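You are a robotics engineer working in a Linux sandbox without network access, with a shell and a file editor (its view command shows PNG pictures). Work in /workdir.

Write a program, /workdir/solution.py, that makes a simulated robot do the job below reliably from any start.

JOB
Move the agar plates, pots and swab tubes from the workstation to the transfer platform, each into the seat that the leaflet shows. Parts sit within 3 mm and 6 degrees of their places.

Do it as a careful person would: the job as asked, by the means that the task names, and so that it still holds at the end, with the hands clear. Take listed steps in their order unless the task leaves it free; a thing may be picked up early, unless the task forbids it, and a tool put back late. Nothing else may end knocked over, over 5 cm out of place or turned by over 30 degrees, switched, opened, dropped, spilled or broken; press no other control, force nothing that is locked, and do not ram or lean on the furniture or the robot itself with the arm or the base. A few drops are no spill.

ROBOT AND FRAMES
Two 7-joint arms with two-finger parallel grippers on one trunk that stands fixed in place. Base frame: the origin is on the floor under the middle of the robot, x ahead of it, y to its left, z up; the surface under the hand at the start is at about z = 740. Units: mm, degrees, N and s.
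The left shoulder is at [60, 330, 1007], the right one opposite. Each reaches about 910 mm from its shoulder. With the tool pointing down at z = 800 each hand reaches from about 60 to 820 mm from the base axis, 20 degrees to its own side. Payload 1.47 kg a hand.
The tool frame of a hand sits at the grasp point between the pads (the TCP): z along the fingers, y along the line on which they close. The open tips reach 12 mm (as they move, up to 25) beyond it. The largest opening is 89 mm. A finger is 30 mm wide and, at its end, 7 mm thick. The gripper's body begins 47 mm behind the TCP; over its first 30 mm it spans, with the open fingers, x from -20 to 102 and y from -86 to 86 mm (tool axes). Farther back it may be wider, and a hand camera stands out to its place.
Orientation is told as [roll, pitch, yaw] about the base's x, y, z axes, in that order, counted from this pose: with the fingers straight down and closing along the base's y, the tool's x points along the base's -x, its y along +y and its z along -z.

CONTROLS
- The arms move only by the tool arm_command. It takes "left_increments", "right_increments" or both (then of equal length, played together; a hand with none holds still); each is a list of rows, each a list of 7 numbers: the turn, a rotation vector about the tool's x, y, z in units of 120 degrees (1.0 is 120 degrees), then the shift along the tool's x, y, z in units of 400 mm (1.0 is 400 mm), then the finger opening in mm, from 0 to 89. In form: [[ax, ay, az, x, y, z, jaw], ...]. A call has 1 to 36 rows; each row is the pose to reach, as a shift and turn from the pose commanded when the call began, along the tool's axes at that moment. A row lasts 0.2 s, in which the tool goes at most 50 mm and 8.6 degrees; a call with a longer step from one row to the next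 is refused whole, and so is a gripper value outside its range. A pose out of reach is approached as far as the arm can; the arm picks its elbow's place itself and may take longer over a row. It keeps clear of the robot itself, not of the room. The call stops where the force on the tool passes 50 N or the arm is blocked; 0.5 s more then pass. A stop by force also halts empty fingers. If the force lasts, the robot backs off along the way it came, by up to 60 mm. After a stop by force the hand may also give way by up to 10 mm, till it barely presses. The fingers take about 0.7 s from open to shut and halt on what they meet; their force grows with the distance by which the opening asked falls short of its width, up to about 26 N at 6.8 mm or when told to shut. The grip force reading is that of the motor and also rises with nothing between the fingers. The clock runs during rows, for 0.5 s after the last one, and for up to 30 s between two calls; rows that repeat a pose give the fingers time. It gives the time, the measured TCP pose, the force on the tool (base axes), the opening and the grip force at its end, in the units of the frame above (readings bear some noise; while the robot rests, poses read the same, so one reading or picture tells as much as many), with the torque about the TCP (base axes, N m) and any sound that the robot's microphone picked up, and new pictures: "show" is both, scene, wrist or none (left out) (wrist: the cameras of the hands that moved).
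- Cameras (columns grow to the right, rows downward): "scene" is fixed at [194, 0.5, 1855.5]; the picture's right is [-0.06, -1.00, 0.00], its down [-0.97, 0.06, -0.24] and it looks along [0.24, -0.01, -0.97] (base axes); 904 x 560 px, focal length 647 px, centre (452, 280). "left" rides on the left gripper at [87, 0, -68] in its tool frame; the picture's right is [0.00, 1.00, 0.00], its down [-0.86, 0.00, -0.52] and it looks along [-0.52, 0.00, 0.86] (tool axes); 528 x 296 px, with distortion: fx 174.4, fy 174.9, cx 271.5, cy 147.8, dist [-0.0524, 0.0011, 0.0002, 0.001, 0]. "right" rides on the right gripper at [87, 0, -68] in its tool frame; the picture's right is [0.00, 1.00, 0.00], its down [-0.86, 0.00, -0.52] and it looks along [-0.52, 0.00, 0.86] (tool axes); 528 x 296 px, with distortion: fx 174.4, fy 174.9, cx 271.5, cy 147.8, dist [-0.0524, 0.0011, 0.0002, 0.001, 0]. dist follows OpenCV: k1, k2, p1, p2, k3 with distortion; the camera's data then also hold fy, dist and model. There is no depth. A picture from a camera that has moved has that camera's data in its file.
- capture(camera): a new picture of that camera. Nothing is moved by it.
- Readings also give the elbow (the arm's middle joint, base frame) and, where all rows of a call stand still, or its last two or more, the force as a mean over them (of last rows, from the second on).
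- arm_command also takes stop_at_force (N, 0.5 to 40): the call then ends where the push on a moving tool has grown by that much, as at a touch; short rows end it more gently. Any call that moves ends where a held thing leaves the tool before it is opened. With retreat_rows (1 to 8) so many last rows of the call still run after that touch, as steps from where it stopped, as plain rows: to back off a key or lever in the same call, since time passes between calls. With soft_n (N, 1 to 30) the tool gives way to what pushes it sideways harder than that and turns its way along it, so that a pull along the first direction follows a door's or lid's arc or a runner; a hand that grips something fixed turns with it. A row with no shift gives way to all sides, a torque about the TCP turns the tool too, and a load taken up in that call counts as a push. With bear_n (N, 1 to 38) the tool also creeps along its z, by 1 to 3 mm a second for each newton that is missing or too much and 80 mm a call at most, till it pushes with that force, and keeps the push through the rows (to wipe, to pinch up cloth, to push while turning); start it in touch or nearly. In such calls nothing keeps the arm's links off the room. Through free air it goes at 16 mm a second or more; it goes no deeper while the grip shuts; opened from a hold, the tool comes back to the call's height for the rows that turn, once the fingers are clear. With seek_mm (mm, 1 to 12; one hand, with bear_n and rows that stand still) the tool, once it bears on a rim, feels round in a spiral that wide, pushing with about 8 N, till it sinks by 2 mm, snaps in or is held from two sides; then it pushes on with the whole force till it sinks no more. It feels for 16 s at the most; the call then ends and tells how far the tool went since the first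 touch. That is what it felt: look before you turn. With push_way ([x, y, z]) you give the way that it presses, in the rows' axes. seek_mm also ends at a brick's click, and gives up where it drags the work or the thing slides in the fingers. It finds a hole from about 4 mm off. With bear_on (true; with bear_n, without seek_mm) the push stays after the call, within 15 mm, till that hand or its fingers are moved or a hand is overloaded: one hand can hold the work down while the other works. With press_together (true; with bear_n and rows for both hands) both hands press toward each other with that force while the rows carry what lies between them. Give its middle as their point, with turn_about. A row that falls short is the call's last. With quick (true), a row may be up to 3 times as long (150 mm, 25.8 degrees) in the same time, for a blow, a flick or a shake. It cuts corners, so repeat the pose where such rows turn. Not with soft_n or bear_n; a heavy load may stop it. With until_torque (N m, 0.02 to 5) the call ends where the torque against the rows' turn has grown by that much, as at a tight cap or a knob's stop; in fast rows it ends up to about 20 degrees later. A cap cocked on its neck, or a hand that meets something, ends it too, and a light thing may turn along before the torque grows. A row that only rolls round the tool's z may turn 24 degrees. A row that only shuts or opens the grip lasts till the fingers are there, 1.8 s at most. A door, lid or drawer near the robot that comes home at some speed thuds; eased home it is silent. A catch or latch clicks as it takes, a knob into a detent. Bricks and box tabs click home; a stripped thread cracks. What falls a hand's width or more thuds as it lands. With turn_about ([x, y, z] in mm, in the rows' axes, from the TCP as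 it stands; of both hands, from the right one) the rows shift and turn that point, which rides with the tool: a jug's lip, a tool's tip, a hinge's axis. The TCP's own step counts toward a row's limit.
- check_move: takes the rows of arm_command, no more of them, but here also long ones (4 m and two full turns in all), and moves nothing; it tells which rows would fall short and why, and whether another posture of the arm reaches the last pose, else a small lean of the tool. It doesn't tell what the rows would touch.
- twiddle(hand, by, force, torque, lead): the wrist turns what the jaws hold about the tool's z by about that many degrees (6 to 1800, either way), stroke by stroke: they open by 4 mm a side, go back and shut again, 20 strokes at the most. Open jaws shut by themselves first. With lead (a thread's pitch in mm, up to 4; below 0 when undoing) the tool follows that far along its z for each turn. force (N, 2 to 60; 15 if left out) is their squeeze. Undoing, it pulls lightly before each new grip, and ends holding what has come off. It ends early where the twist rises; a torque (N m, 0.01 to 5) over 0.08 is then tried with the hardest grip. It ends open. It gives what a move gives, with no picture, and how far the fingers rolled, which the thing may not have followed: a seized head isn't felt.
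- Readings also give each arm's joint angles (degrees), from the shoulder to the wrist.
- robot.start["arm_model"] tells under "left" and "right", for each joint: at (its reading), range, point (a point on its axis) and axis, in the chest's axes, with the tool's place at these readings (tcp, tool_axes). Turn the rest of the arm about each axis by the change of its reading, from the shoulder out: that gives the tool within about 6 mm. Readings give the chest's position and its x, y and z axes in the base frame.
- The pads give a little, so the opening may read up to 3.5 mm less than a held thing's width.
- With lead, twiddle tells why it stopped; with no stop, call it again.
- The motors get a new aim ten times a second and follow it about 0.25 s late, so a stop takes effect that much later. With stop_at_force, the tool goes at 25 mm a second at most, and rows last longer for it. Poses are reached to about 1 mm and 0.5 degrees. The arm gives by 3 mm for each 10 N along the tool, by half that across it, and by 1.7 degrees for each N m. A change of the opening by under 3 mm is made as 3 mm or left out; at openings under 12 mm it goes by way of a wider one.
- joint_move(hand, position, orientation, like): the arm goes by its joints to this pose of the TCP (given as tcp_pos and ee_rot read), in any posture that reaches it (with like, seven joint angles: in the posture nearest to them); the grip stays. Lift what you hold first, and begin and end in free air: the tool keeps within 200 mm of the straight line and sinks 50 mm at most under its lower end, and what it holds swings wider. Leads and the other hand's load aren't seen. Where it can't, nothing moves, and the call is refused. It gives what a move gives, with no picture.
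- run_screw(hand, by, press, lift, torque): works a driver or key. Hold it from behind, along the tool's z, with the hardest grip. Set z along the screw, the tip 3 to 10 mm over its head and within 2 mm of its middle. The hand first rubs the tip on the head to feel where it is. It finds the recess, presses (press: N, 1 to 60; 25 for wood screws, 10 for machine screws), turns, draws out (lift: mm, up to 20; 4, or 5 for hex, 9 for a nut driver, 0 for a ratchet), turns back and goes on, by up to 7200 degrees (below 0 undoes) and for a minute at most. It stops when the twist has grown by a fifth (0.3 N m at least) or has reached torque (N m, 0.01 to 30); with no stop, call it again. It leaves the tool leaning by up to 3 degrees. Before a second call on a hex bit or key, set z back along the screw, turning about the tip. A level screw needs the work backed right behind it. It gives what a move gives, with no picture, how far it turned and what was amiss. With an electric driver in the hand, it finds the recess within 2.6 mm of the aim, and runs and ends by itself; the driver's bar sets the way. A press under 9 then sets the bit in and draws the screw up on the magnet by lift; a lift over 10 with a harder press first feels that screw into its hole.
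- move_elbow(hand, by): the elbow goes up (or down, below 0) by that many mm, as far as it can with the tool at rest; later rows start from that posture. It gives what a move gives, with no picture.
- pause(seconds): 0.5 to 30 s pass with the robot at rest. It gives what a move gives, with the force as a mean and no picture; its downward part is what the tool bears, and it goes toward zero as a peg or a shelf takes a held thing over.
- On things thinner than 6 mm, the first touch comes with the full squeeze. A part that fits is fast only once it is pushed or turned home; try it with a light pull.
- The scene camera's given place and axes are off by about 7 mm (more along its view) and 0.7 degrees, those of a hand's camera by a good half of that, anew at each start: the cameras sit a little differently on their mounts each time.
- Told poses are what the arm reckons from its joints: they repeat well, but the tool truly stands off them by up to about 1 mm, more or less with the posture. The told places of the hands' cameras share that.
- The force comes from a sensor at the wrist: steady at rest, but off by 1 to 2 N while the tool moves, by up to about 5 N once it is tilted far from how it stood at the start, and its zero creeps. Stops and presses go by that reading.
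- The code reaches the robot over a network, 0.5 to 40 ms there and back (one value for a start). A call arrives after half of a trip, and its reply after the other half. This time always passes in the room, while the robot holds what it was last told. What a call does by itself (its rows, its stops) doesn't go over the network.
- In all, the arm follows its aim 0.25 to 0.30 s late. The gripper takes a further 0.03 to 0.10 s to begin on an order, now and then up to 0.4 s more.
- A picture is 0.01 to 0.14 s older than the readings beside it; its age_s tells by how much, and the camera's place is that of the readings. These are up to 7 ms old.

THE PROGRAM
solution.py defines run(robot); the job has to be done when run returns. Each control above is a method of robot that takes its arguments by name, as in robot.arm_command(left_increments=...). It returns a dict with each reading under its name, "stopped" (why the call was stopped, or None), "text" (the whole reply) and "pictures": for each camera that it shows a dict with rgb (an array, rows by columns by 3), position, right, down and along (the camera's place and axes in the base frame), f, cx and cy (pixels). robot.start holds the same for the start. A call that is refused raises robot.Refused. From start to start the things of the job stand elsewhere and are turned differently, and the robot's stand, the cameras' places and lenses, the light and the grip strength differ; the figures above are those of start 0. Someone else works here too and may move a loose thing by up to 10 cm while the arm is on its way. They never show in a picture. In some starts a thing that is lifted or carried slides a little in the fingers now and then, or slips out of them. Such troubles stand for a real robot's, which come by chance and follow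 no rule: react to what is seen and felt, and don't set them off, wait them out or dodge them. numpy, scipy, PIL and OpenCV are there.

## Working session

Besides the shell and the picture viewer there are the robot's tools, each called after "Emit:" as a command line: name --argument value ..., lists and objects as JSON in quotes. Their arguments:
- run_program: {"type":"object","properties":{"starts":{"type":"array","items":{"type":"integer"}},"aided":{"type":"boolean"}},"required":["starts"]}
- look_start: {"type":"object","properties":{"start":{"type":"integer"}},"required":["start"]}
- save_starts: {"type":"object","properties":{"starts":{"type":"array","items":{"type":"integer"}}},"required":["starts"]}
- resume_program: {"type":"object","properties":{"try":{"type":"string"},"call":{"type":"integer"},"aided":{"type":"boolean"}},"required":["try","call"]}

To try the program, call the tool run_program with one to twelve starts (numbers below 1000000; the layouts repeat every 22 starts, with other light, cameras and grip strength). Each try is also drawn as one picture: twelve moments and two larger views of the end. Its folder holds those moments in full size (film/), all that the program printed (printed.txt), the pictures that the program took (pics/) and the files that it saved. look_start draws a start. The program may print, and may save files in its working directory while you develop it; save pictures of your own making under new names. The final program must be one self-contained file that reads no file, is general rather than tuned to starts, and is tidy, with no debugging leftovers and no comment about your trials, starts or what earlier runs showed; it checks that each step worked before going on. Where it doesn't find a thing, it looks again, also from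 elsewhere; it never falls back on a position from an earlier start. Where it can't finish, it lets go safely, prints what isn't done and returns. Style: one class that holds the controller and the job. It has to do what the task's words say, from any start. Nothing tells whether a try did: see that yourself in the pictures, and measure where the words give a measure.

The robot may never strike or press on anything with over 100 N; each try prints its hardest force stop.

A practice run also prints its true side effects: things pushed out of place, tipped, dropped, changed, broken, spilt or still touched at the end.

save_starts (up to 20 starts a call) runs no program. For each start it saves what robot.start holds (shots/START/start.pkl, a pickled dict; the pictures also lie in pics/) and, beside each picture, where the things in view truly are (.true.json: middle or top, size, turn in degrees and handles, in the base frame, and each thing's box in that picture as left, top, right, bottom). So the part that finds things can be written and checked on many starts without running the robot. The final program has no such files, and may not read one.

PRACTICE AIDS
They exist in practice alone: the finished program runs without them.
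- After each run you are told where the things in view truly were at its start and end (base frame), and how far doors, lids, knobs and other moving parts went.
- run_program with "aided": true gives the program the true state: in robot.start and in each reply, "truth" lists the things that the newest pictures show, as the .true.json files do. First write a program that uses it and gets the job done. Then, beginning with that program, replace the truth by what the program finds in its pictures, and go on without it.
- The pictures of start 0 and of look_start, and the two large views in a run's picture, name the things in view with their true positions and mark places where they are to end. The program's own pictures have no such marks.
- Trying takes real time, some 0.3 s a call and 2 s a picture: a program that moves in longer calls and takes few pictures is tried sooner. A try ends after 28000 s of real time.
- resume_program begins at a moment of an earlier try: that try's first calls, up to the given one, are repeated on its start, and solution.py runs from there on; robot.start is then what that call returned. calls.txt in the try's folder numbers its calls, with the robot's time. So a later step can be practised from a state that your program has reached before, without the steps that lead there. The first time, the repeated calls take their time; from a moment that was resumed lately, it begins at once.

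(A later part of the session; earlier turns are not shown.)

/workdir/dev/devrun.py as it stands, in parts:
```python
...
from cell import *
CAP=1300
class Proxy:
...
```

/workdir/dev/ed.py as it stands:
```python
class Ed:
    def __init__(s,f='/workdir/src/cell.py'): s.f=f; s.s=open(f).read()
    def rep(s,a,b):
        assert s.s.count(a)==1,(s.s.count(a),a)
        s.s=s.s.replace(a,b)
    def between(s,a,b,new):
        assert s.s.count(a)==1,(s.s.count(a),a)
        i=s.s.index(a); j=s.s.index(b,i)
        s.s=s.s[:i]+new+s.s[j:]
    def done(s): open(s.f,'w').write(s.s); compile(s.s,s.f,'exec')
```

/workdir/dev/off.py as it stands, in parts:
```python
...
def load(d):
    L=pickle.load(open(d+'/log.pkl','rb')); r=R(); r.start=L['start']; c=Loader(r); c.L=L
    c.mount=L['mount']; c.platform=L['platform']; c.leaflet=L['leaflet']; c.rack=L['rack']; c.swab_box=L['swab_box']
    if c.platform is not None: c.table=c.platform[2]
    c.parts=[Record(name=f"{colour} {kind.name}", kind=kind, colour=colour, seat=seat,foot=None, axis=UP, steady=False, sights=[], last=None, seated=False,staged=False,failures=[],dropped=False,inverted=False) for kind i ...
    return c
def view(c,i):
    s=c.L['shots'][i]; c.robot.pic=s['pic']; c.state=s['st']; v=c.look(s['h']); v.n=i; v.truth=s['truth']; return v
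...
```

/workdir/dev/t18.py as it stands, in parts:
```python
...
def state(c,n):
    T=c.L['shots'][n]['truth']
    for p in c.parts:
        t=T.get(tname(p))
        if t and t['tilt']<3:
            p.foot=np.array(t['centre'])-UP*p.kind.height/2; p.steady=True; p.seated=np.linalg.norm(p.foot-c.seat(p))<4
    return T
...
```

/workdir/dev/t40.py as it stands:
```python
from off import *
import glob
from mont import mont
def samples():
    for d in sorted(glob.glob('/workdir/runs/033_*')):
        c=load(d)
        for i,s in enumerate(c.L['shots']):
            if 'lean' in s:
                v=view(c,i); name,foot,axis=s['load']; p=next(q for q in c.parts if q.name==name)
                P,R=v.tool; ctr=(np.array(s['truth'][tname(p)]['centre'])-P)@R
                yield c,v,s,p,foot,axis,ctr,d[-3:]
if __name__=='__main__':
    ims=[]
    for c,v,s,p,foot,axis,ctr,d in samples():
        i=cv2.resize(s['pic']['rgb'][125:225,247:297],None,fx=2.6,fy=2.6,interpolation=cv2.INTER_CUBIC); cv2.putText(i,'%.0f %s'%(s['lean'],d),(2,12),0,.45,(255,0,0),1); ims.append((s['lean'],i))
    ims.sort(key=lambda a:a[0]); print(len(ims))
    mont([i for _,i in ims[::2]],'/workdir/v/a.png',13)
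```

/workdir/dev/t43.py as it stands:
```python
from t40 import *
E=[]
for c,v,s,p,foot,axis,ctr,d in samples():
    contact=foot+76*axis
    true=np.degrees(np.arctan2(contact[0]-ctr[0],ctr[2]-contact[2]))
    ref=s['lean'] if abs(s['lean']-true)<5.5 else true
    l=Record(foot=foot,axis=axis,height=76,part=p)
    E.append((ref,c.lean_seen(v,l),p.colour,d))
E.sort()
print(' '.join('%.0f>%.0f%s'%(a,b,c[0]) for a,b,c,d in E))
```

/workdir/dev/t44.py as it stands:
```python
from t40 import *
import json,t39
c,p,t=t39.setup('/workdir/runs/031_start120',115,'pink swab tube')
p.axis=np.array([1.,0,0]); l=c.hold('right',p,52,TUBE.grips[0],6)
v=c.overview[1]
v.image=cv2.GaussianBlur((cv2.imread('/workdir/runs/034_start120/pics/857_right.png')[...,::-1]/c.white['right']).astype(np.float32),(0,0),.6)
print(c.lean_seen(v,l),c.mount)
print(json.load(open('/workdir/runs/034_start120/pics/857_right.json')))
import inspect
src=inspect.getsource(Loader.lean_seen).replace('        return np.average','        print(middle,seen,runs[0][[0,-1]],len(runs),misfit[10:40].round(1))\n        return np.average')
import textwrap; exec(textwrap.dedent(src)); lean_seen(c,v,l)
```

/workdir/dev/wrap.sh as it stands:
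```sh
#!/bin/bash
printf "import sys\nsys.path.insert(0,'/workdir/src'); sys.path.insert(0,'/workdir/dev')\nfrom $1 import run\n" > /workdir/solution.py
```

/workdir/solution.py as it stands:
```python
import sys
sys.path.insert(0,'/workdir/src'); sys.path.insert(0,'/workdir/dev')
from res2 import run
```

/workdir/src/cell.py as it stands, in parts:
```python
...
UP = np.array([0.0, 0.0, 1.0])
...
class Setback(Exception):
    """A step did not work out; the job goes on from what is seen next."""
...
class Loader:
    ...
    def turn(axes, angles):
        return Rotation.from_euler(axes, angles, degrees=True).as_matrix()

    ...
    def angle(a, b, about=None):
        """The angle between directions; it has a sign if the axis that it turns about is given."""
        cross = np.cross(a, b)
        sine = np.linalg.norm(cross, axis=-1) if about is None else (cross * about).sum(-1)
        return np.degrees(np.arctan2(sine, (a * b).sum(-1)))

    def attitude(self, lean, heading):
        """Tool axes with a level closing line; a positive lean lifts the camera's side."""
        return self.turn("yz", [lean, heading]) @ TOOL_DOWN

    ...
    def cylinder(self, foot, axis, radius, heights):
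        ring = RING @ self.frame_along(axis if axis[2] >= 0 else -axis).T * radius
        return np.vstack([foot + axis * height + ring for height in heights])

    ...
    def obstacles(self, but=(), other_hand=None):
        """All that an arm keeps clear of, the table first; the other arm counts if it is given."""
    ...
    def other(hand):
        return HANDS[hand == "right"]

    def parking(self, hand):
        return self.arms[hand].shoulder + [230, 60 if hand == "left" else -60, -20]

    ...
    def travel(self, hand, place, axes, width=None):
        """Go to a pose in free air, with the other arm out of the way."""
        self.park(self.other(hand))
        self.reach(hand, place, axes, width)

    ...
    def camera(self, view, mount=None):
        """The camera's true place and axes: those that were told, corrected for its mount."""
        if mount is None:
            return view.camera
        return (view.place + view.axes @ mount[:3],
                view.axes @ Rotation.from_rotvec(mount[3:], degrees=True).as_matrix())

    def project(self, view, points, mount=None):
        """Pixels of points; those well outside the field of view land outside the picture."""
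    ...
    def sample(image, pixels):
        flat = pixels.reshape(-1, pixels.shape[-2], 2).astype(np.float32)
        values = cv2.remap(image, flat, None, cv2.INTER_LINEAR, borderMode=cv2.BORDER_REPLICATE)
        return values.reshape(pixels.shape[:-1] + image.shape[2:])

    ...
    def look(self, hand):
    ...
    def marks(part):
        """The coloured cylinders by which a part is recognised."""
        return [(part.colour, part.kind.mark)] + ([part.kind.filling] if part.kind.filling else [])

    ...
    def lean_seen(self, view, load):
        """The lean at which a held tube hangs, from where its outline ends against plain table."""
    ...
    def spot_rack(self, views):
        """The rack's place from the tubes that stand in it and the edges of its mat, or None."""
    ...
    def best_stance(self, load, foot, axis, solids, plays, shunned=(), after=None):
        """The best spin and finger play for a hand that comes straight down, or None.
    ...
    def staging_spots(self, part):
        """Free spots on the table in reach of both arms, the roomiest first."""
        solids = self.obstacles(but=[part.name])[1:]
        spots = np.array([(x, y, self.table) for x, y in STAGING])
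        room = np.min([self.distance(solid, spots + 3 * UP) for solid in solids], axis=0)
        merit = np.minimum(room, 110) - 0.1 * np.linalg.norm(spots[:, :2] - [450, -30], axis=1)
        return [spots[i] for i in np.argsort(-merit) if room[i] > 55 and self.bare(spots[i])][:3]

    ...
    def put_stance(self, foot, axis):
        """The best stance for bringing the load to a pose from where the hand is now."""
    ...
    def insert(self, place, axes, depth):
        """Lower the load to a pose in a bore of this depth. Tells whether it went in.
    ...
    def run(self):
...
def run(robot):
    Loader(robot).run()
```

Emit:
resume_program --try "031_start120" --call 783 --aided true

```text
start 120: the program ran to its end; ended at 1131 s after 24 calls; force stops 0; side effects: tp swab pink is still touched; picture: runs/035_start120/film.png
truly, at the start (base frame, mm): brown agar plate middle [413.0, -154.0, 748.0], turned 113.0 degrees; red agar plate middle [648.0, 335.0, 748.0], turned 41.0 degrees; yellow agar plate middle [514.0, 253.0, 751.0], turned -63.0 degrees; purple agar plate middle [464.0, -36.0, 748.0], turned 0.0 degrees; green-capped pot middle [606.0, 158.0, 781.0], turned 130.0 degrees; orange-capped pot middle [751.0, -161.0, 775.0], turned 78.0 degrees; blue-capped pot middle [671.0, 36.0, 781.0], turned -137.0 degrees; pink-capped swab tube middle [779.0, 5.0, 788.0], turned -90.0 degrees; black-capped swab tube middle [779.0, 95.0, 788.0], turned -90.0 degrees; green-capped swab tube middle [779.0, 50.0, 788.0], turned -90.0 degrees
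truly, at the end (base frame, mm): brown agar plate middle [607.0, -117.0, 800.0], turned 113.0 degrees; red agar plate middle [608.0, -195.0, 800.0], turned -40.0 degrees; yellow agar plate middle [606.0, -274.0, 800.0], turned -170.0 degrees; green-capped pot middle [694.0, -108.0, 827.0], turned 139.0 degrees; orange-capped pot middle [694.0, -171.0, 827.0], turned 119.0 degrees; blue-capped pot middle [694.0, -234.0, 827.0], turned -155.0 degrees; pink-capped swab tube middle [397.0, 41.0, 835.0], turned 129.0 degrees; black-capped swab tube middle [694.0, -329.0, 834.0], turned -140.0 degrees
```

```bash
cd /workdir; cut -c1-420 runs/035*/dev.txt
```

```text
[11 1128s cpu1]    LEAN 0 52 seen 29.1
[12 1128s cpu1]    hang rel(tool) [13.1  0.  12.5] tilt 24 SLID
[12 1128s cpu1] [429.2, 14.2, 872.1] [-0.1, 52.2, -39.9]
[12 1128s cpu1] {} [429.8  13.4 980.8]
[13 1128s cpu1]    LEAN 1 29 seen 29.2
[14 1128s cpu1]    hang rel(tool) [2.2 0.  4.4] tilt 24 SLID
[14 1128s cpu1] [ 85.21419458  -0.34637651 -67.33038738] 29.16007613075687
[14 1128s cpu1] {} [429.6  13.5 980.9]
[15 1128s cpu1]    LEAN 2 29 seen 29.2
[16 1128s cpu1]    hang rel(tool) [3.  0.  3.8] tilt 24 SLID
[16 1128s cpu1] [ 85.50558067  -0.39786373 -67.28095851] 29.24794516318316
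[16 1128s cpu1] {} [429.6  13.5 980.8]
[17 1128s cpu1]    LEAN 3 29 seen 29.3
[18 1128s cpu1]    hang rel(tool) [3.  0.  3.8] tilt 24 SLID
[18 1128s cpu1] [ 85.42656517  -0.39775675 -67.2196679 ] 29.26867586218933
```

```bash
cd /workdir/dev; cat > /tmp/e.py <<'EOF'
from ed import Ed
e=Ed()
e.between('    def lean_seen(self','    def spot_rack(','''    def lean_seen(self, view, load):
        """The lean of a tube that is held over plain table, from how far it juts past its cap."""
        (place, axes), part = view.tool, load.part
        contact, rows = place + axes @ (load.foot + load.axis * load.height), np.arange(-120, 120) / 2
        strip = self.project(view, contact) + np.stack(np.meshgrid([-2, 0, 2], rows), -1)

        def middle(marked):
            runs = np.split(rows[marked], np.flatnonzero(np.diff(rows[marked]) > 7.5) + 1)
            return next(run[0] + run[-1] for run in runs if 0 in run) / 2

        def jut(lean):
            axis = axes @ self.turn("y", -lean) @ -UP
            cap, filling = (self.project(view, self.cylinder(
                contact - axis * load.height, axis, mark[0], mark[1:]))[:, 1]
                for _, mark in self.marks(part))
            return max(filling.max() - cap.max(), 0) + min(filling.min() - cap.min(), 0)

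        profile = np.log(self.sample(view.image, strip).mean(1) + 0.02)
        change = np.roll(profile, 3, axis=0) - np.roll(profile, -3, axis=0)
        contrast = np.hypot(change.mean(1), 3 * (change[:, 0] - change[:, 2]))
        tint, core = self.sample(self.tint(view, part.colour), strip).mean(1), np.abs(rows) < 6
        cap = (tint > 0.4 * tint[core].mean()) | core
        seen, leans = 2 * (middle(cap | (contrast > 0.07)) - middle(cap)), np.arange(10, 85)
        misfit = np.array([(jut(lean) - seen) / 1.2 for lean in leans]) ** 2
        return np.average(leans, weights=np.exp((misfit.min() - misfit) / 2))

''')
e.done()
EOF
PYTHONPATH=. python /tmp/e.py; python t43.py; python t44.py 2>&1 | head -1
```

```text
23>24p 23>24p 24>23p 24>24p 24>23p 24>24p 26>24p 26>24p 26>25g 26>25g 26>26p 26>26p 26>23b 26>24b 27>25g 27>26g 29>26g 29>29g 29>28b 29>29b 29>26b 29>27b 30>10p 30>30p 32>31b 32>32b 32>37p 32>38p 33>39p 33>39p 35>40b 35>40b 35>40b 36>41b 36>38p 36>38p 37>39g 37>39g 39>39p 39>40p 39>41p 39>41p 39>41p 39>42p 39>41p 39>43p 40>41p 40>42p 40>41g 40>41g 41>41b 41>41b 41>40b 41>41b 41>37b 41>37b 42>42g 42>42g 43>41p 43>42p 43>41p 43>41p 43>40b 43>40b 44>41g 44>41g 44>40p 44>41p 44>41p 44>41p 45>41g 45>41g 45>41g 45>42g 46>28g 46>41g 46>40b 46>41b 46>42g 46>43g 46>38b 46>40b 46>41g 46>43g 46>41p 46>42p 47>41p 47>41p 48>44g 48>46g 48>41b 48>42b 48>43p 48>44p 49>40b 49>44b 49>50g 49>51g 49>42b 49>43b 51>43b 51>48b 51>52g 51>52g 51>54p 51>55p 51>50b 51>51b 52>49p 52>52p 53>57g 53>57g 53>55g 53>55g 53>57g 53>57g 56>61g 56>62g 57>62g 57>62g 57>54b 57>55b 58>65g 60>58b 60>59b 60>58b 60>60b 61>56b 61>56b 62>68g 62>69g 62>69g 62>70g 66>67b 66>67b 66>74g 66>75g 67>69b 67>69b 89>56b 91>62b
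29.142645789542392 {'right': array([ 0.10513994,  1.53477822, -0.62430199, -0.00069621, -0.0145589 , -0.09260554]), 'left': array([ 6.03821597,  0.03977444, -8.39765068, -0.47389108,  0.03664489,  0.35968532])}
```

```bash
cd /workdir/dev; cat > /tmp/e.py <<'EOF'
from ed import Ed
e=Ed()
e.between('    def lean_seen(self','    def spot_rack(','''    def lean_seen(self, view, load):
        """The lean of a tube that is held over plain table, from how it juts out past its cap."""
        (place, axes), rows = view.tool, np.arange(-60, 60, 0.5)
        contact = place + axes @ (load.foot + load.axis * load.height)
        strip = self.project(view, contact) + np.stack(np.meshgrid([-2, 0, 2], rows), -1)

        def stretch(marked):
            marked = rows[marked | (np.abs(rows) < 6)]
            runs = np.split(marked, np.flatnonzero(np.diff(marked) > 7.5) + 1)
            return next(run for run in runs if 0 in run)

        def shape(cap, whole):
            return np.array([np.ptp(whole), whole.min() + whole.max() - cap.min() - cap.max()])

        def expected(lean):
            axis = axes @ self.turn("y", -lean) @ -UP
            outlines = [self.cylinder(contact - axis * load.height, axis, mark[0], mark[1:])
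                        for _, mark in self.marks(load.part)]
            whole = self.project(view, np.array(outlines))[..., 1]
            return shape(whole[0], whole) + [5, 0]

        profile = np.log(self.sample(view.image, strip).mean(1) + 0.02)
        change = np.roll(profile, 3, axis=0) - np.roll(profile, -3, axis=0)
        edge = np.hypot(change.mean(1), 3 * (change[:, 0] - change[:, 2])) > 0.07
        tint = self.sample(self.tint(view, load.part.colour), strip).mean(1)
        cap = tint > 0.3 * tint[np.abs(rows) < 6].mean()
        seen, leans = shape(stretch(cap), stretch(cap | edge)), np.arange(10, 85)
        misfit = np.array([np.square((expected(lean) - seen) / [1.5, 2.5]).sum() for lean in leans])
        return np.average(leans, weights=np.exp((misfit.min() - misfit) / 2))

''')
e.done()
EOF
PYTHONPATH=. python /tmp/e.py; python t43.py; python t44.py 2>&1 | head -1 | cut -c1-20
```

```text
23>23p 23>23p 24>22p 24>22p 24>23p 24>23p 26>23p 26>23p 26>25g 26>25g 26>25p 26>26p 26>25b 26>26b 27>26g 27>26g 29>28g 29>29g 29>30b 29>30b 29>27b 29>28b 30>10p 30>29p 32>32b 32>32b 32>34p 32>34p 33>35p 33>36p 35>41b 35>41b 35>41b 36>41b 36>38p 36>38p 37>38g 37>38g 39>40p 39>40p 39>40p 39>41p 39>41p 39>41p 39>41p 39>42p 40>41p 40>42p 40>40g 40>40g 41>41b 41>41b 41>41b 41>41b 41>37b 41>38b 42>41g 42>41g 43>41p 43>42p 43>41p 43>41p 43>40b 43>40b 44>41g 44>41g 44>40p 44>41p 44>41p 44>41p 45>41g 45>41g 45>41g 45>41g 46>30g 46>41g 46>41b 46>41b 46>41g 46>41g 46>38b 46>39b 46>41g 46>41g 46>41p 46>42p 47>41p 47>41p 48>42g 48>42g 48>42b 48>42b 48>45p 48>45p 49>41b 49>42b 49>46g 49>47g 49>42b 49>42b 51>45b 51>49b 51>50g 51>50g 51>52p 51>52p 51>50b 51>51b 52>49p 52>51p 53>54g 53>54g 53>53g 53>53g 53>53g 53>53g 56>56g 56>56g 57>58g 57>58g 57>56b 57>57b 58>59g 60>59b 60>60b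 60>59b 60>60b 61>59b 61>59b 62>62g 62>63g 62>63g 62>63g 66>66b 66>66b 66>67g 66>67g 67>67b 67>67b 89>67b 91>69b
27.928829295902077 {
```

```bash
cd /workdir/dev; cat > /tmp/e.py <<'EOF'
from ed import Ed
e=Ed()
e.rep('''# Between these leans the cap of a held tube hides its foot from the hand's camera.
BLIND_LEANS = (35, 55)
''','''# How far the lean of a held tube can be misread while its cap hides its foot.
LEAN_DOUBT = 12.0
''')
e.between("            leans = self.angle(-UP, load.axis), self.lean_seen","    def insert(",'''            lean = self.lean_seen(self.look(load.hand), load)
            axis = self.turn("y", -lean) @ -UP
            if self.angle(axis, load.axis) > LEAN_DOUBT:
                load.foot = load.foot + load.height * (load.axis - axis)
                load.axis, load.frame = axis, self.attitude(lean, 0)

''')
e.done()
EOF
PYTHONPATH=. python /tmp/e.py; ./wrap.sh res1; cat exp3.py exp5.py; cat cfg.json
```

```text
from devrun import *
import json,os
CFG=json.load(open('/workdir/dev/cfg.json'))
class X(Dev):
    rng=np.random.default_rng(); armed=None
    def reach(s,hand,place,axes,width=None):
        l=s.load; s.armed=None
        if l and l.hand==hand and getattr(l.part,'forced',0)<CFG.get('n',1) and s.rng.random()<CFG['p'][KINDS.index(l.part.kind)]: s.armed=l
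        try: super().reach(hand,place,axes,width)
        finally: s.armed=None
    def play(s,hand,places,axes,settle=0,**o):
        l=s.armed
        if l and len(places)>4 and s.rng.random()<0.45:
            k=int(s.rng.integers(2,min(len(places),35))); l.part.forced=getattr(l.part,'forced',0)+1
            rows=s.rows(hand,s.pose(hand),places[:k+1],axes[:k+1])
            for r in rows[-3:]: r[6]=l.width+7
            s.state=s.robot.arm_command(**{hand+'_increments':rows}); s.jaw[hand]=l.width+7
            s.load=None; l.part.dropped=True; s.lose(l.part,s.pose(hand)[0]); s.armed=None
            s.log('FORCED DROP',l.part.name,k,len(places),places[k].round())
            raise Setback('dropped')
        return super().play(hand,places,axes,settle,**o)
    def load_part(s,p):
        if p.colour in CFG.get('invert',[]) and p.kind is PLATE and not p.dropped:
            for _ in range(4):
                p.inverted=True; s.pale=lambda *a: True
                for _ in range(3):
                    s.attempt(s.advance,p)
                    if s.load: s.put_back()
                    if p.foot is None: break
                del s.pale; s.attempt(s.search,p)
                if s.robot.truth[tname(p)]['tilt']>90: break
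        super().load_part(p)
    def attempt(s,step,*a):
        try: step(*a)
        except Setback as e:
            if step!=s.advance: s.log('SETBACK2',e)
            return e
def run(robot):
    d=X(robot)
    try: d.run(); d.result()
    except Exception: d.log(traceback.format_exc())
    d.save()
import devrun
from devrun import *
import json
devrun.CAP=2300
CFG=json.load(open('/workdir/dev/cfg.json'))
ROUTES=dict(D=[(172,285,90),(-150,285,95),(-150,-95,98),(87,-95,110)],A=[(172,285,100),(-130,130,120),(-130,-95,120),(87,-95,120)],B=[(172,285,150),(87,-95,150)],C=[(172,285,110),(-15,150,98),(-15,-135,98)])
class X(Dev):
    rng=np.random.default_rng()
    def straighten(s,hand): Loader.straighten(s,hand)
    def rel(s,tag): pass
    def drop(s,p):
        p.seated=False; p.failures=[]; m=s.plan(p)
        if not m or not s.pick(m.load,m.pick): return False
        l=s.load
        name=s.rng.choice(list(CFG['routes'])); pts=np.array(ROUTES[name],float); seg=np.linalg.norm(np.diff(pts,axis=0),axis=1); cum=np.r_[0,np.cumsum(seg)]
        for _ in range(30):
            d=s.rng.uniform(0,cum[-1]); i=np.searchsorted(cum,d)-1; way=(pts[i+1]-pts[i])/seg[i]; at=pts[i]+way*(d-cum[i]); moving=s.rng.random()<0.65
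            so=s.obstacles(other_hand=s.parking('left')); st=s.best_stance(l,s.placed(s.platform,at),UP,so,(9,))
            if not st: continue
            places=st.place+np.outer(np.arange(-3,2)*42*moving,way); axes=np.array([st.axes]*5)
            if s.clearance('right',places,axes,s.hand_balls(l.width+9,l),so)>6: break
        else: return False
        s.travel('right',places[0],st.axes)
        rows=s.rows('right',s.pose('right'),places[1:],axes[1:])
        for r in rows[2:]: r[6]=l.width+9
        s.state=s.robot.arm_command(right_increments=rows); s.jaw['right']=l.width+9
        s.load=None; p.dropped=True; s.lose(p,s.pose('right')[0]); s.case=f'{name} {at.round().astype(int).tolist()} mv{int(moving)}'
        return True
    def adopt(s,p,f):
        super().adopt(p,f)
        if s.first is None: s.first=s.within(s.platform,[p.foot,p.foot+p.axis*p.kind.height]).round().astype(int).tolist()
    first=None
    def go(s):
        s.survey()
        for p in s.parts: s.load_part(p)
        for p in s.parts[:6:-1]:
            while p.seated and s.robot.n<1500:
                n=s.robot.n
                try:
                    if not s.drop(p): s.log('CASE skipped'); s.first=0
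                    else: s.first=None
                except Setback as e: s.log('CASE setback',e); s.first=0
                if s.load: s.put_back()
                s.load_part(p)
                if s.first!=0: s.log('CASE',s.case,'->',s.first,'OK' if p.seated else 'LOST',p.colour,s.robot.n-n)
def run(robot):
    d=X(robot)
    try: d.go()
    except Exception: d.log(traceback.format_exc()[-500:])
    d.save()
{"cap":1500,"kinds":[1],"variants":["lane","direct"]}
```

Emit:
resume_program --try "031_start120" --call 783 --aided true

```text
start 120: the program ran to its end; ended at 1148 s after 30 calls; force stops 0; side effects: none; picture: runs/036_start120/film.png
truly, at the start (base frame, mm): brown agar plate middle [413.0, -154.0, 748.0], turned 113.0 degrees; red agar plate middle [648.0, 335.0, 748.0], turned 41.0 degrees; yellow agar plate middle [514.0, 253.0, 751.0], turned -63.0 degrees; purple agar plate middle [464.0, -36.0, 748.0], turned 0.0 degrees; green-capped pot middle [606.0, 158.0, 781.0], turned 130.0 degrees; orange-capped pot middle [751.0, -161.0, 775.0], turned 78.0 degrees; blue-capped pot middle [671.0, 36.0, 781.0], turned -137.0 degrees; pink-capped swab tube middle [779.0, 5.0, 788.0], turned -90.0 degrees; black-capped swab tube middle [779.0, 95.0, 788.0], turned -90.0 degrees; green-capped swab tube middle [779.0, 50.0, 788.0], turned -90.0 degrees
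truly, at the end (base frame, mm): brown agar plate middle [607.0, -117.0, 800.0], turned 113.0 degrees; red agar plate middle [608.0, -195.0, 800.0], turned -40.0 degrees; yellow agar plate middle [606.0, -274.0, 800.0], turned -170.0 degrees; purple agar plate middle [607.0, -351.0, 800.0], turned -40.0 degrees; green-capped pot middle [694.0, -108.0, 827.0], turned 139.0 degrees; orange-capped pot middle [694.0, -171.0, 827.0], turned 119.0 degrees; blue-capped pot middle [694.0, -234.0, 827.0], turned -155.0 degrees; pink-capped swab tube middle [694.0, -289.0, 834.0], turned -1.0 degrees; black-capped swab tube middle [694.0, -329.0, 834.0], turned -140.0 degrees; green-capped swab tube middle [694.0, -369.0, 834.0], turned -120.0 degrees; leaflet middle [920.0, -205.0, 873.0], turned -93.0 degrees; pen pot middle [959.0, -590.0, 789.0], turned -70.0 degrees
```

```bash
cd /workdir; grep -v straighten runs/036*/dev.txt | cut -c1-220
```

```text
[2 1118s cpu0]    start rel(tool) [ 0.1  0.1 -1. ] tilt 89 SLID
[13 1128s cpu1]    LEAN 0 52 seen 27.6
[14 1128s cpu1]    hang rel(tool) [11.6 -0.2 11.4] tilt 24 SLID
[25 1139s cpu2]    over rel(tool) [ 0.5 -1.3  3.2] tilt 1 SLID
[26 1143s cpu2]    PRESS
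[27 1145s cpu2]    insert True [ 0.  -0.2  2.1] calls 2
[30 1148s cpu2] RESULT pur[0, 2, 0]t0! yel[-1, 1, 0]t0! red[1, 2, 0]t0! bro[0, 2, 0]t0! blu[0, 1, 0]t0! ora[0, 1, 0]t0! gre[0, 1, 0]t0! gre[-1, 1, 0]t0! bla[0, 1, 0]t0! pin[0, 1, 0]t0!
[30 1148s cpu2] STATS swivel 13 elbow -89 jm 1
[30 1148s cpu2] orange {'name': 'orange-capped pot', 'centre': [694.0, -171.0, 827.0], 'size': [42.0, 42.0, 71.0], 'yaw': 119.0, 'tilt': 0, 'foot_top_z': [792.0, 863.0]}
```

```bash
cd /workdir/dev; cat > /tmp/e.py <<'EOF'
from ed import Ed
e=Ed()
e.between("    def put_stance(self","    def insert(",'''    def put_stance(self, foot, axis):
        """The best stance for bringing the load to a pose from where the hand is now, or None."""
        hand = self.load.hand
        solids = self.obstacles(other_hand=self.parking(self.other(hand)))
        return self.best_stance(self.load, foot, axis, solids, (14, 8),
                                after=self.state[hand + "_joint angles"][6])

    def stand_up(self):
        """Hang a tube that lay upright over plain table, and see if it has swung in the fingers."""
        load = self.load
        stances = (self.put_stance(spot + 50 * UP, UP) for spot in self.staging_spots(load.part))
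        stance = next(filter(None, stances), None)
        if stance:
            self.travel(load.hand, stance.place, stance.axes)
            lean = self.lean_seen(self.look(load.hand), load)
            axis = self.turn("y", -lean) @ -UP
            if self.angle(axis, load.axis) > LEAN_DOUBT:
                load.foot = load.foot + load.height * (load.axis - axis)
                load.axis, load.frame = axis, self.attitude(lean, 0)

''')
e.rep('''(abs(axis[2]) < 0.2), axis)
''','''(abs(axis[2]) < 0.2), axis)
        if stance is None:
            raise Setback(f"there is no room to set the {part.name} down")
''')
e.done()
EOF
PYTHONPATH=. python /tmp/e.py; echo '{"p":[0.08,0.12,0.7],"n":1,"invert":[]}' > cfg.json; sed -i 's/^CAP=1300/CAP=1600/' devrun.py; ./wrap.sh exp3
```

```text
(no output)
```

Emit:
run_program --starts '[127,128,129,130,131,132,133,134,135,136,137,138]' --aided true

```text
start 127: the program ran to its end; ended at 644 s after 425 calls; force stops 0; side effects: none; picture: runs/037_start127/film.png
truly, at the start (base frame, mm): brown agar plate middle [494.0, 157.0, 754.0], turned -116.0 degrees; red agar plate middle [782.0, 315.0, 748.0], turned -44.0 degrees; yellow agar plate middle [444.0, 294.0, 748.0], turned -58.0 degrees; purple agar plate middle [377.0, -106.0, 748.0], turned -28.0 degrees; green-capped pot middle [630.0, 136.0, 781.0], turned 136.0 degrees; orange-capped pot middle [796.0, -1.0, 775.0], turned -139.0 degrees; blue-capped pot middle [635.0, 30.0, 781.0], turned -125.0 degrees; pink-capped swab tube middle [729.0, 5.0, 788.0], turned -90.0 degrees; black-capped swab tube middle [729.0, 95.0, 788.0], turned -90.0 degrees; green-capped swab tube middle [729.0, 50.0, 788.0], turned -90.0 degrees
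truly, at the end (base frame, mm): brown agar plate middle [557.0, -118.0, 800.0], turned -136.0 degrees; red agar plate middle [556.0, -196.0, 800.0], turned -134.0 degrees; yellow agar plate middle [557.0, -273.0, 800.0], turned -98.0 degrees; purple agar plate middle [556.0, -351.0, 800.0], turned -68.0 degrees; green-capped pot middle [644.0, -108.0, 827.0], turned 146.0 degrees; orange-capped pot middle [645.0, -171.0, 827.0], turned -109.0 degrees; blue-capped pot middle [644.0, -234.0, 827.0], turned -145.0 degrees; pink-capped swab tube middle [644.0, -289.0, 834.0], turned -120.0 degrees; black-capped swab tube middle [645.0, -330.0, 834.0], turned -121.0 degrees; green-capped swab tube middle [644.0, -369.0, 834.0], turned -132.0 degrees
Done: all parts are in their seats.

start 128: the program ran to its end; ended at 1047 s after 755 calls; force stops 0; side effects: none; picture: runs/037_start128/film.png
truly, at the start (base frame, mm): brown agar plate middle [646.0, 150.0, 754.0], turned 22.0 degrees; red agar plate middle [360.0, 233.0, 748.0], turned -118.0 degrees; yellow agar plate middle [527.0, 137.0, 754.0], turned 99.0 degrees; purple agar plate middle [738.0, 329.0, 754.0], turned -35.0 degrees; green-capped pot middle [596.0, 50.0, 779.0], turned -36.0 degrees; orange-capped pot middle [904.0, 202.0, 775.0], turned 40.0 degrees; blue-capped pot middle [423.0, 38.0, 775.0], turned 131.0 degrees; pink-capped swab tube middle [729.0, 105.0, 788.0], turned -90.0 degrees; black-capped swab tube middle [729.0, 195.0, 788.0], turned -90.0 degrees; green-capped swab tube middle [729.0, 150.0, 788.0], turned -90.0 degrees
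truly, at the end (base frame, mm): brown agar plate middle [558.0, -18.0, 800.0], turned 11.0 degrees; red agar plate middle [558.0, -96.0, 800.0], turned -139.0 degrees; yellow agar plate middle [556.0, -175.0, 800.0], turned 71.0 degrees; purple agar plate middle [558.0, -251.0, 800.0], turned -116.0 degrees; green-capped pot middle [644.0, -8.0, 827.0], turned 95.0 degrees; orange-capped pot middle [644.0, -71.0, 827.0], turned -81.0 degrees; blue-capped pot middle [645.0, -134.0, 827.0], turned 101.0 degrees; pink-capped swab tube middle [645.0, -190.0, 834.0], turned 167.0 degrees; black-capped swab tube middle [645.0, -230.0, 834.0], turned -140.0 degrees; green-capped swab tube middle [645.0, -270.0, 834.0], turned 88.0 degrees
Done: all parts are in their seats.

start 129: the program ran to its end; ended at 876 s after 642 calls; force stops 0; side effects: none; picture: runs/037_start129/film.png
truly, at the start (base frame, mm): brown agar plate middle [651.0, 162.0, 754.0], turned 95.0 degrees; red agar plate middle [321.0, 69.0, 748.0], turned -130.0 degrees; yellow agar plate middle [549.0, 404.0, 748.0], turned -116.0 degrees; purple agar plate middle [525.0, 264.0, 754.0], turned -27.0 degrees; green-capped pot middle [913.0, 166.0, 775.0], turned 34.0 degrees; orange-capped pot middle [788.0, 416.0, 775.0], turned -118.0 degrees; blue-capped pot middle [404.0, 278.0, 775.0], turned -156.0 degrees; pink-capped swab tube middle [729.0, 105.0, 788.0], turned -90.0 degrees; black-capped swab tube middle [729.0, 195.0, 788.0], turned -90.0 degrees; green-capped swab tube middle [729.0, 150.0, 788.0], turned -90.0 degrees
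truly, at the end (base frame, mm): brown agar plate middle [557.0, -18.0, 800.0], turned 83.0 degrees; red agar plate middle [556.0, -97.0, 800.0], turned -161.0 degrees; yellow agar plate middle [556.0, -173.0, 800.0], turned 174.0 degrees; purple agar plate middle [558.0, -251.0, 800.0], turned -71.0 degrees; green-capped pot middle [644.0, -9.0, 827.0], turned 65.0 degrees; orange-capped pot middle [644.0, -71.0, 827.0], turned 162.0 degrees; blue-capped pot middle [644.0, -134.0, 827.0], turned 160.0 degrees; pink-capped swab tube middle [644.0, -189.0, 834.0], turned -111.0 degrees; black-capped swab tube middle [644.0, -229.0, 834.0], turned 82.0 degrees; green-capped swab tube middle [644.0, -269.0, 834.0], turned -130.0 degrees
Done: all parts are in their seats.

start 130: the program ran to its end; ended at 868 s after 628 calls; force stops 0; side effects: none; picture: runs/037_start130/film.png
truly, at the start (base frame, mm): brown agar plate middle [325.0, -86.0, 748.0], turned 85.0 degrees; red agar plate middle [543.0, 45.0, 754.0], turned 81.0 degrees; yellow agar plate middle [876.0, 147.0, 748.0], turned -8.0 degrees; purple agar plate middle [711.0, 249.0, 753.0], turned -11.0 degrees; green-capped pot middle [717.0, -192.0, 775.0], turned -141.0 degrees; orange-capped pot middle [535.0, 119.0, 781.0], turned -9.0 degrees; blue-capped pot middle [417.0, 130.0, 775.0], turned -167.0 degrees; pink-capped swab tube middle [729.0, 5.0, 788.0], turned -90.0 degrees; black-capped swab tube middle [729.0, 95.0, 788.0], turned -90.0 degrees; green-capped swab tube middle [729.0, 50.0, 788.0], turned -90.0 degrees
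truly, at the end (base frame, mm): brown agar plate middle [556.0, -117.0, 800.0], turned 65.0 degrees; red agar plate middle [558.0, -195.0, 800.0], turned 61.0 degrees; yellow agar plate middle [558.0, -273.0, 800.0], turned -58.0 degrees; purple agar plate middle [558.0, -351.0, 800.0], turned -101.0 degrees; green-capped pot middle [644.0, -108.0, 827.0], turned -171.0 degrees; orange-capped pot middle [644.0, -171.0, 827.0], turned -39.0 degrees; blue-capped pot middle [644.0, -235.0, 827.0], turned 165.0 degrees; pink-capped swab tube middle [644.0, -290.0, 834.0], turned -107.0 degrees; black-capped swab tube middle [644.0, -330.0, 834.0], turned 82.0 degrees; green-capped swab tube middle [644.0, -369.0, 834.0], turned 21.0 degrees
Done: all parts are in their seats.

start 131: the program ran to its end; ended at 1243 s after 910 calls; force stops 0; side effects: none; picture: runs/037_start131/film.png
truly, at the start (base frame, mm): brown agar plate middle [665.0, 187.0, 754.0], turned -149.0 degrees; red agar plate middle [661.0, 100.0, 754.0], turned -81.0 degrees; yellow agar plate middle [490.0, 262.0, 751.0], turned 12.0 degrees; purple agar plate middle [652.0, 11.0, 754.0], turned -159.0 degrees; green-capped pot middle [452.0, 62.0, 775.0], turned 108.0 degrees; orange-capped pot middle [910.0, 97.0, 775.0], turned -46.0 degrees; blue-capped pot middle [734.0, 301.0, 775.0], turned 141.0 degrees; pink-capped swab tube middle [729.0, 5.0, 788.0], turned -90.0 degrees; black-capped swab tube middle [729.0, 95.0, 788.0], turned -90.0 degrees; green-capped swab tube middle [729.0, 50.0, 788.0], turned -90.0 degrees
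truly, at the end (base frame, mm): brown agar plate middle [556.0, -117.0, 800.0], turned -166.0 degrees; red agar plate middle [557.0, -195.0, 800.0], turned -82.0 degrees; yellow agar plate middle [558.0, -273.0, 800.0], turned -71.0 degrees; purple agar plate middle [558.0, -351.0, 800.0], turned 162.0 degrees; green-capped pot middle [644.0, -108.0, 827.0], turned 88.0 degrees; orange-capped pot middle [644.0, -171.0, 827.0], turned 76.0 degrees; blue-capped pot middle [644.0, -234.0, 827.0], turned 60.0 degrees; pink-capped swab tube middle [644.0, -289.0, 834.0], turned 164.0 degrees; black-capped swab tube middle [645.0, -330.0, 834.0], turned -119.0 degrees; green-capped swab tube middle [644.0, -369.0, 834.0], turned -171.0 degrees
Done: all parts are in their seats.

start 132: the program ran to its end; ended at 766 s after 539 calls; force stops 0; side effects: none; picture: runs/037_start132/film.png
truly, at the start (base frame, mm): brown agar plate middle [366.0, 57.0, 748.0], turned 52.0 degrees; red agar plate middle [636.0, 176.0, 754.0], turned -70.0 degrees; yellow agar plate middle [576.0, 70.0, 754.0], turned 123.0 degrees; purple agar plate middle [626.0, 305.0, 748.0], turned -77.0 degrees; green-capped pot middle [440.0, 297.0, 775.0], turned 116.0 degrees; orange-capped pot middle [394.0, 168.0, 775.0], turned 165.0 degrees; blue-capped pot middle [711.0, 260.0, 775.0], turned 170.0 degrees; pink-capped swab tube middle [729.0, 5.0, 788.0], turned -90.0 degrees; black-capped swab tube middle [729.0, 95.0, 788.0], turned -90.0 degrees; green-capped swab tube middle [729.0, 50.0, 788.0], turned -90.0 degrees; leaflet middle [807.0, -273.0, 873.0], turned -87.0 degrees
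truly, at the end (base frame, mm): brown agar plate middle [557.0, -119.0, 800.0], turned 22.0 degrees; red agar plate middle [556.0, -195.0, 800.0], turned -84.0 degrees; yellow agar plate middle [556.0, -275.0, 800.0], turned 95.0 degrees; purple agar plate middle [557.0, -351.0, 800.0], turned -150.0 degrees; green-capped pot middle [644.0, -108.0, 827.0], turned 76.0 degrees; orange-capped pot middle [644.0, -171.0, 827.0], turned 138.0 degrees; blue-capped pot middle [644.0, -234.0, 827.0], turned 130.0 degrees; pink-capped swab tube middle [644.0, -289.0, 834.0], turned -120.0 degrees; black-capped swab tube middle [644.0, -330.0, 834.0], turned -120.0 degrees; green-capped swab tube middle [644.0, -370.0, 834.0], turned -139.0 degrees
Done: all parts are in their seats.

start 133: the program ran to its end; ended at 868 s after 635 calls; force stops 0; side effects: none; picture: runs/037_start133/film.png
truly, at the start (base frame, mm): brown agar plate middle [620.0, 232.0, 754.0], turned 111.0 degrees; red agar plate middle [548.0, -39.0, 753.0], turned -133.0 degrees; yellow agar plate middle [782.0, 204.0, 752.0], turned -84.0 degrees; purple agar plate middle [612.0, 101.0, 754.0], turned 167.0 degrees; green-capped pot middle [716.0, -187.0, 775.0], turned -29.0 degrees; orange-capped pot middle [755.0, 312.0, 775.0], turned 71.0 degrees; blue-capped pot middle [524.0, 59.0, 781.0], turned -104.0 degrees; pink-capped swab tube middle [729.0, 5.0, 788.0], turned -90.0 degrees; black-capped swab tube middle [729.0, 95.0, 788.0], turned -90.0 degrees; green-capped swab tube middle [729.0, 50.0, 788.0], turned -90.0 degrees
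truly, at the end (base frame, mm): brown agar plate middle [557.0, -117.0, 800.0], turned 101.0 degrees; red agar plate middle [557.0, -196.0, 800.0], turned -134.0 degrees; yellow agar plate middle [558.0, -273.0, 800.0], turned 137.0 degrees; purple agar plate middle [558.0, -351.0, 800.0], turned 122.0 degrees; green-capped pot middle [644.0, -108.0, 827.0], turned -59.0 degrees; orange-capped pot middle [645.0, -171.0, 827.0], turned -1.0 degrees; blue-capped pot middle [644.0, -234.0, 827.0], turned -134.0 degrees; pink-capped swab tube middle [645.0, -290.0, 834.0], turned -109.0 degrees; black-capped swab tube middle [644.0, -329.0, 834.0], turned 174.0 degrees; green-capped swab tube middle [644.0, -369.0, 834.0], turned 65.0 degrees
Done: all parts are in their seats.

start 134: the program ran to its end; ended at 2110 s after 1599 calls; force stops 0; side effects: none; picture: runs/037_start134/film.png
truly, at the start (base frame, mm): brown agar plate middle [565.0, 96.0, 754.0], turned -26.0 degrees; red agar plate middle [821.0, 243.0, 748.0], turned -118.0 degrees; yellow agar plate middle [566.0, 254.0, 754.0], turned 31.0 degrees; purple agar plate middle [687.0, 273.0, 754.0], turned -95.0 degrees; green-capped pot middle [440.0, 280.0, 759.0], turned 96.0 degrees; orange-capped pot middle [412.0, 89.0, 775.0], turned -18.0 degrees; blue-capped pot middle [564.0, 395.0, 775.0], turned -145.0 degrees; pink-capped swab tube middle [729.0, 105.0, 788.0], turned -90.0 degrees; black-capped swab tube middle [729.0, 195.0, 788.0], turned -90.0 degrees; green-capped swab tube middle [729.0, 150.0, 788.0], turned -90.0 degrees
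truly, at the end (base frame, mm): brown agar plate middle [557.0, -19.0, 800.0], turned -36.0 degrees; red agar plate middle [787.0, 99.0, 766.0], turned -112.0 degrees; yellow agar plate middle [557.0, -174.0, 800.0], turned 3.0 degrees; purple agar plate middle [558.0, -252.0, 800.0], turned -175.0 degrees; green-capped pot middle [644.0, -8.0, 827.0], turned 116.0 degrees; orange-capped pot middle [644.0, -71.0, 827.0], turned -48.0 degrees; blue-capped pot middle [644.0, -135.0, 827.0], turned 122.0 degrees; leaflet middle [875.0, -39.0, 873.0], turned -94.0 degrees; box of swabs middle [919.0, 480.0, 780.0], turned -88.0 degrees

start 135: the program ran to its end; ended at 766 s after 539 calls; force stops 0; side effects: none; picture: runs/037_start135/film.png
truly, at the start (base frame, mm): brown agar plate middle [686.0, -11.0, 754.0], turned -174.0 degrees; red agar plate middle [750.0, 116.0, 754.0], turned 87.0 degrees; yellow agar plate middle [568.0, 197.0, 753.0], turned 12.0 degrees; purple agar plate middle [592.0, 27.0, 754.0], turned 2.0 degrees; green-capped pot middle [653.0, 102.0, 781.0], turned 7.0 degrees; orange-capped pot middle [712.0, 288.0, 775.0], turned -178.0 degrees; blue-capped pot middle [656.0, -101.0, 775.0], turned 168.0 degrees; pink-capped swab tube middle [779.0, -45.0, 788.0], turned -90.0 degrees; black-capped swab tube middle [779.0, 45.0, 788.0], turned -90.0 degrees; green-capped swab tube middle [779.0, 0.0, 788.0], turned -90.0 degrees
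truly, at the end (base frame, mm): brown agar plate middle [608.0, -168.0, 800.0], turned 175.0 degrees; red agar plate middle [607.0, -245.0, 800.0], turned 27.0 degrees; yellow agar plate middle [608.0, -323.0, 800.0], turned -75.0 degrees; purple agar plate middle [608.0, -402.0, 800.0], turned -48.0 degrees; green-capped pot middle [695.0, -159.0, 827.0], turned -11.0 degrees; orange-capped pot middle [694.0, -221.0, 827.0], turned 112.0 degrees; blue-capped pot middle [694.0, -284.0, 827.0], turned 140.0 degrees; pink-capped swab tube middle [694.0, -339.0, 834.0], turned -110.0 degrees; black-capped swab tube middle [694.0, -379.0, 834.0], turned 38.0 degrees; green-capped swab tube middle [695.0, -420.0, 834.0], turned -120.0 degrees
Done: all parts are in their seats.

start 136: the program ran to its end; ended at 856 s after 593 calls; force stops 0; side effects: none; picture: runs/037_start136/film.png
truly, at the start (base frame, mm): brown agar plate middle [551.0, 331.0, 748.0], turned -13.0 degrees; red agar plate middle [846.0, 123.0, 748.0], turned 0.0 degrees; yellow agar plate middle [460.0, 255.0, 751.0], turned 64.0 degrees; purple agar plate middle [588.0, 153.0, 754.0], turned -32.0 degrees; green-capped pot middle [651.0, -45.0, 779.0], turned -14.0 degrees; orange-capped pot middle [534.0, -11.0, 781.0], turned 112.0 degrees; blue-capped pot middle [780.0, 301.0, 775.0], turned -59.0 degrees; pink-capped swab tube middle [729.0, 5.0, 788.0], turned -90.0 degrees; black-capped swab tube middle [729.0, 95.0, 788.0], turned -90.0 degrees; green-capped swab tube middle [729.0, 50.0, 788.0], turned -90.0 degrees
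truly, at the end (base frame, mm): brown agar plate middle [557.0, -117.0, 800.0], turned -72.0 degrees; red agar plate middle [557.0, -195.0, 800.0], turned 31.0 degrees; yellow agar plate middle [558.0, -274.0, 800.0], turned 9.0 degrees; purple agar plate middle [558.0, -351.0, 800.0], turned -72.0 degrees; green-capped pot middle [644.0, -109.0, 827.0], turned -16.0 degrees; orange-capped pot middle [644.0, -172.0, 827.0], turned 91.0 degrees; blue-capped pot middle [644.0, -234.0, 827.0], turned -139.0 degrees; pink-capped swab tube middle [644.0, -290.0, 834.0], turned -139.0 degrees; black-capped swab tube middle [645.0, -329.0, 834.0], turned -84.0 degrees; green-capped swab tube middle [644.0, -370.0, 834.0], turned -121.0 degrees
Done: all parts are in their seats.

start 137: the program ran to its end; ended at 924 s after 678 calls; force stops 0; side effects: none; picture: runs/037_start137/film.png
truly, at the start (base frame, mm): brown agar plate middle [511.0, 3.0, 754.0], turned -61.0 degrees; red agar plate middle [543.0, 192.0, 754.0], turned 170.0 degrees; yellow agar plate middle [532.0, 314.0, 748.0], turned 64.0 degrees; purple agar plate middle [644.0, 146.0, 754.0], turned -25.0 degrees; green-capped pot middle [648.0, 308.0, 775.0], turned 133.0 degrees; orange-capped pot middle [864.0, 134.0, 775.0], turned 18.0 degrees; blue-capped pot middle [675.0, 58.0, 781.0], turned 174.0 degrees; pink-capped swab tube middle [729.0, 5.0, 788.0], turned -90.0 degrees; black-capped swab tube middle [729.0, 95.0, 788.0], turned -90.0 degrees; green-capped swab tube middle [729.0, 50.0, 788.0], turned -90.0 degrees
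truly, at the end (base frame, mm): brown agar plate middle [556.0, -118.0, 800.0], turned -71.0 degrees; yellow agar plate middle [558.0, -274.0, 800.0], turned -6.0 degrees; purple agar plate middle [558.0, -352.0, 800.0], turned -65.0 degrees; green-capped pot middle [644.0, -110.0, 827.0], turned 23.0 degrees; pink-capped swab tube middle [644.0, -290.0, 834.0], turned -11.0 degrees; black-capped swab tube middle [645.0, -330.0, 834.0], turned -162.0 degrees; green-capped swab tube middle [644.0, -369.0, 834.0], turned 62.0 degrees
Done: all parts are in their seats.

start 138: the program ran to its end; ended at 861 s after 628 calls; force stops 0; side effects: none; picture: runs/037_start138/film.png
truly, at the start (base frame, mm): brown agar plate middle [684.0, -24.0, 754.0], turned -174.0 degrees; red agar plate middle [410.0, 12.0, 748.0], turned 86.0 degrees; yellow agar plate middle [603.0, 116.0, 748.0], turned 62.0 degrees; purple agar plate middle [750.0, 103.0, 748.0], turned 171.0 degrees; green-capped pot middle [923.0, -182.0, 775.0], turned -100.0 degrees; orange-capped pot middle [876.0, -85.0, 775.0], turned -24.0 degrees; blue-capped pot middle [641.0, -118.0, 781.0], turned 50.0 degrees; pink-capped swab tube middle [729.0, -195.0, 788.0], turned -90.0 degrees; black-capped swab tube middle [729.0, -105.0, 788.0], turned -90.0 degrees; green-capped swab tube middle [729.0, -150.0, 788.0], turned -90.0 degrees
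truly, at the end (base frame, mm): brown agar plate middle [557.0, -318.0, 800.0], turned 156.0 degrees; red agar plate middle [557.0, -396.0, 800.0], turned 25.0 degrees; yellow agar plate middle [557.0, -474.0, 800.0], turned 12.0 degrees; purple agar plate middle [558.0, -552.0, 800.0], turned 61.0 degrees; green-capped pot middle [644.0, -309.0, 827.0], turned -170.0 degrees; orange-capped pot middle [644.0, -371.0, 827.0], turned 35.0 degrees; blue-capped pot middle [644.0, -434.0, 827.0], turned 20.0 degrees; pink-capped swab tube middle [644.0, -490.0, 834.0], turned -54.0 degrees; black-capped swab tube middle [645.0, -530.0, 834.0], turned -120.0 degrees; green-capped swab tube middle [645.0, -570.0, 834.0], turned -34.0 degrees
Done: all parts are in their seats.
```

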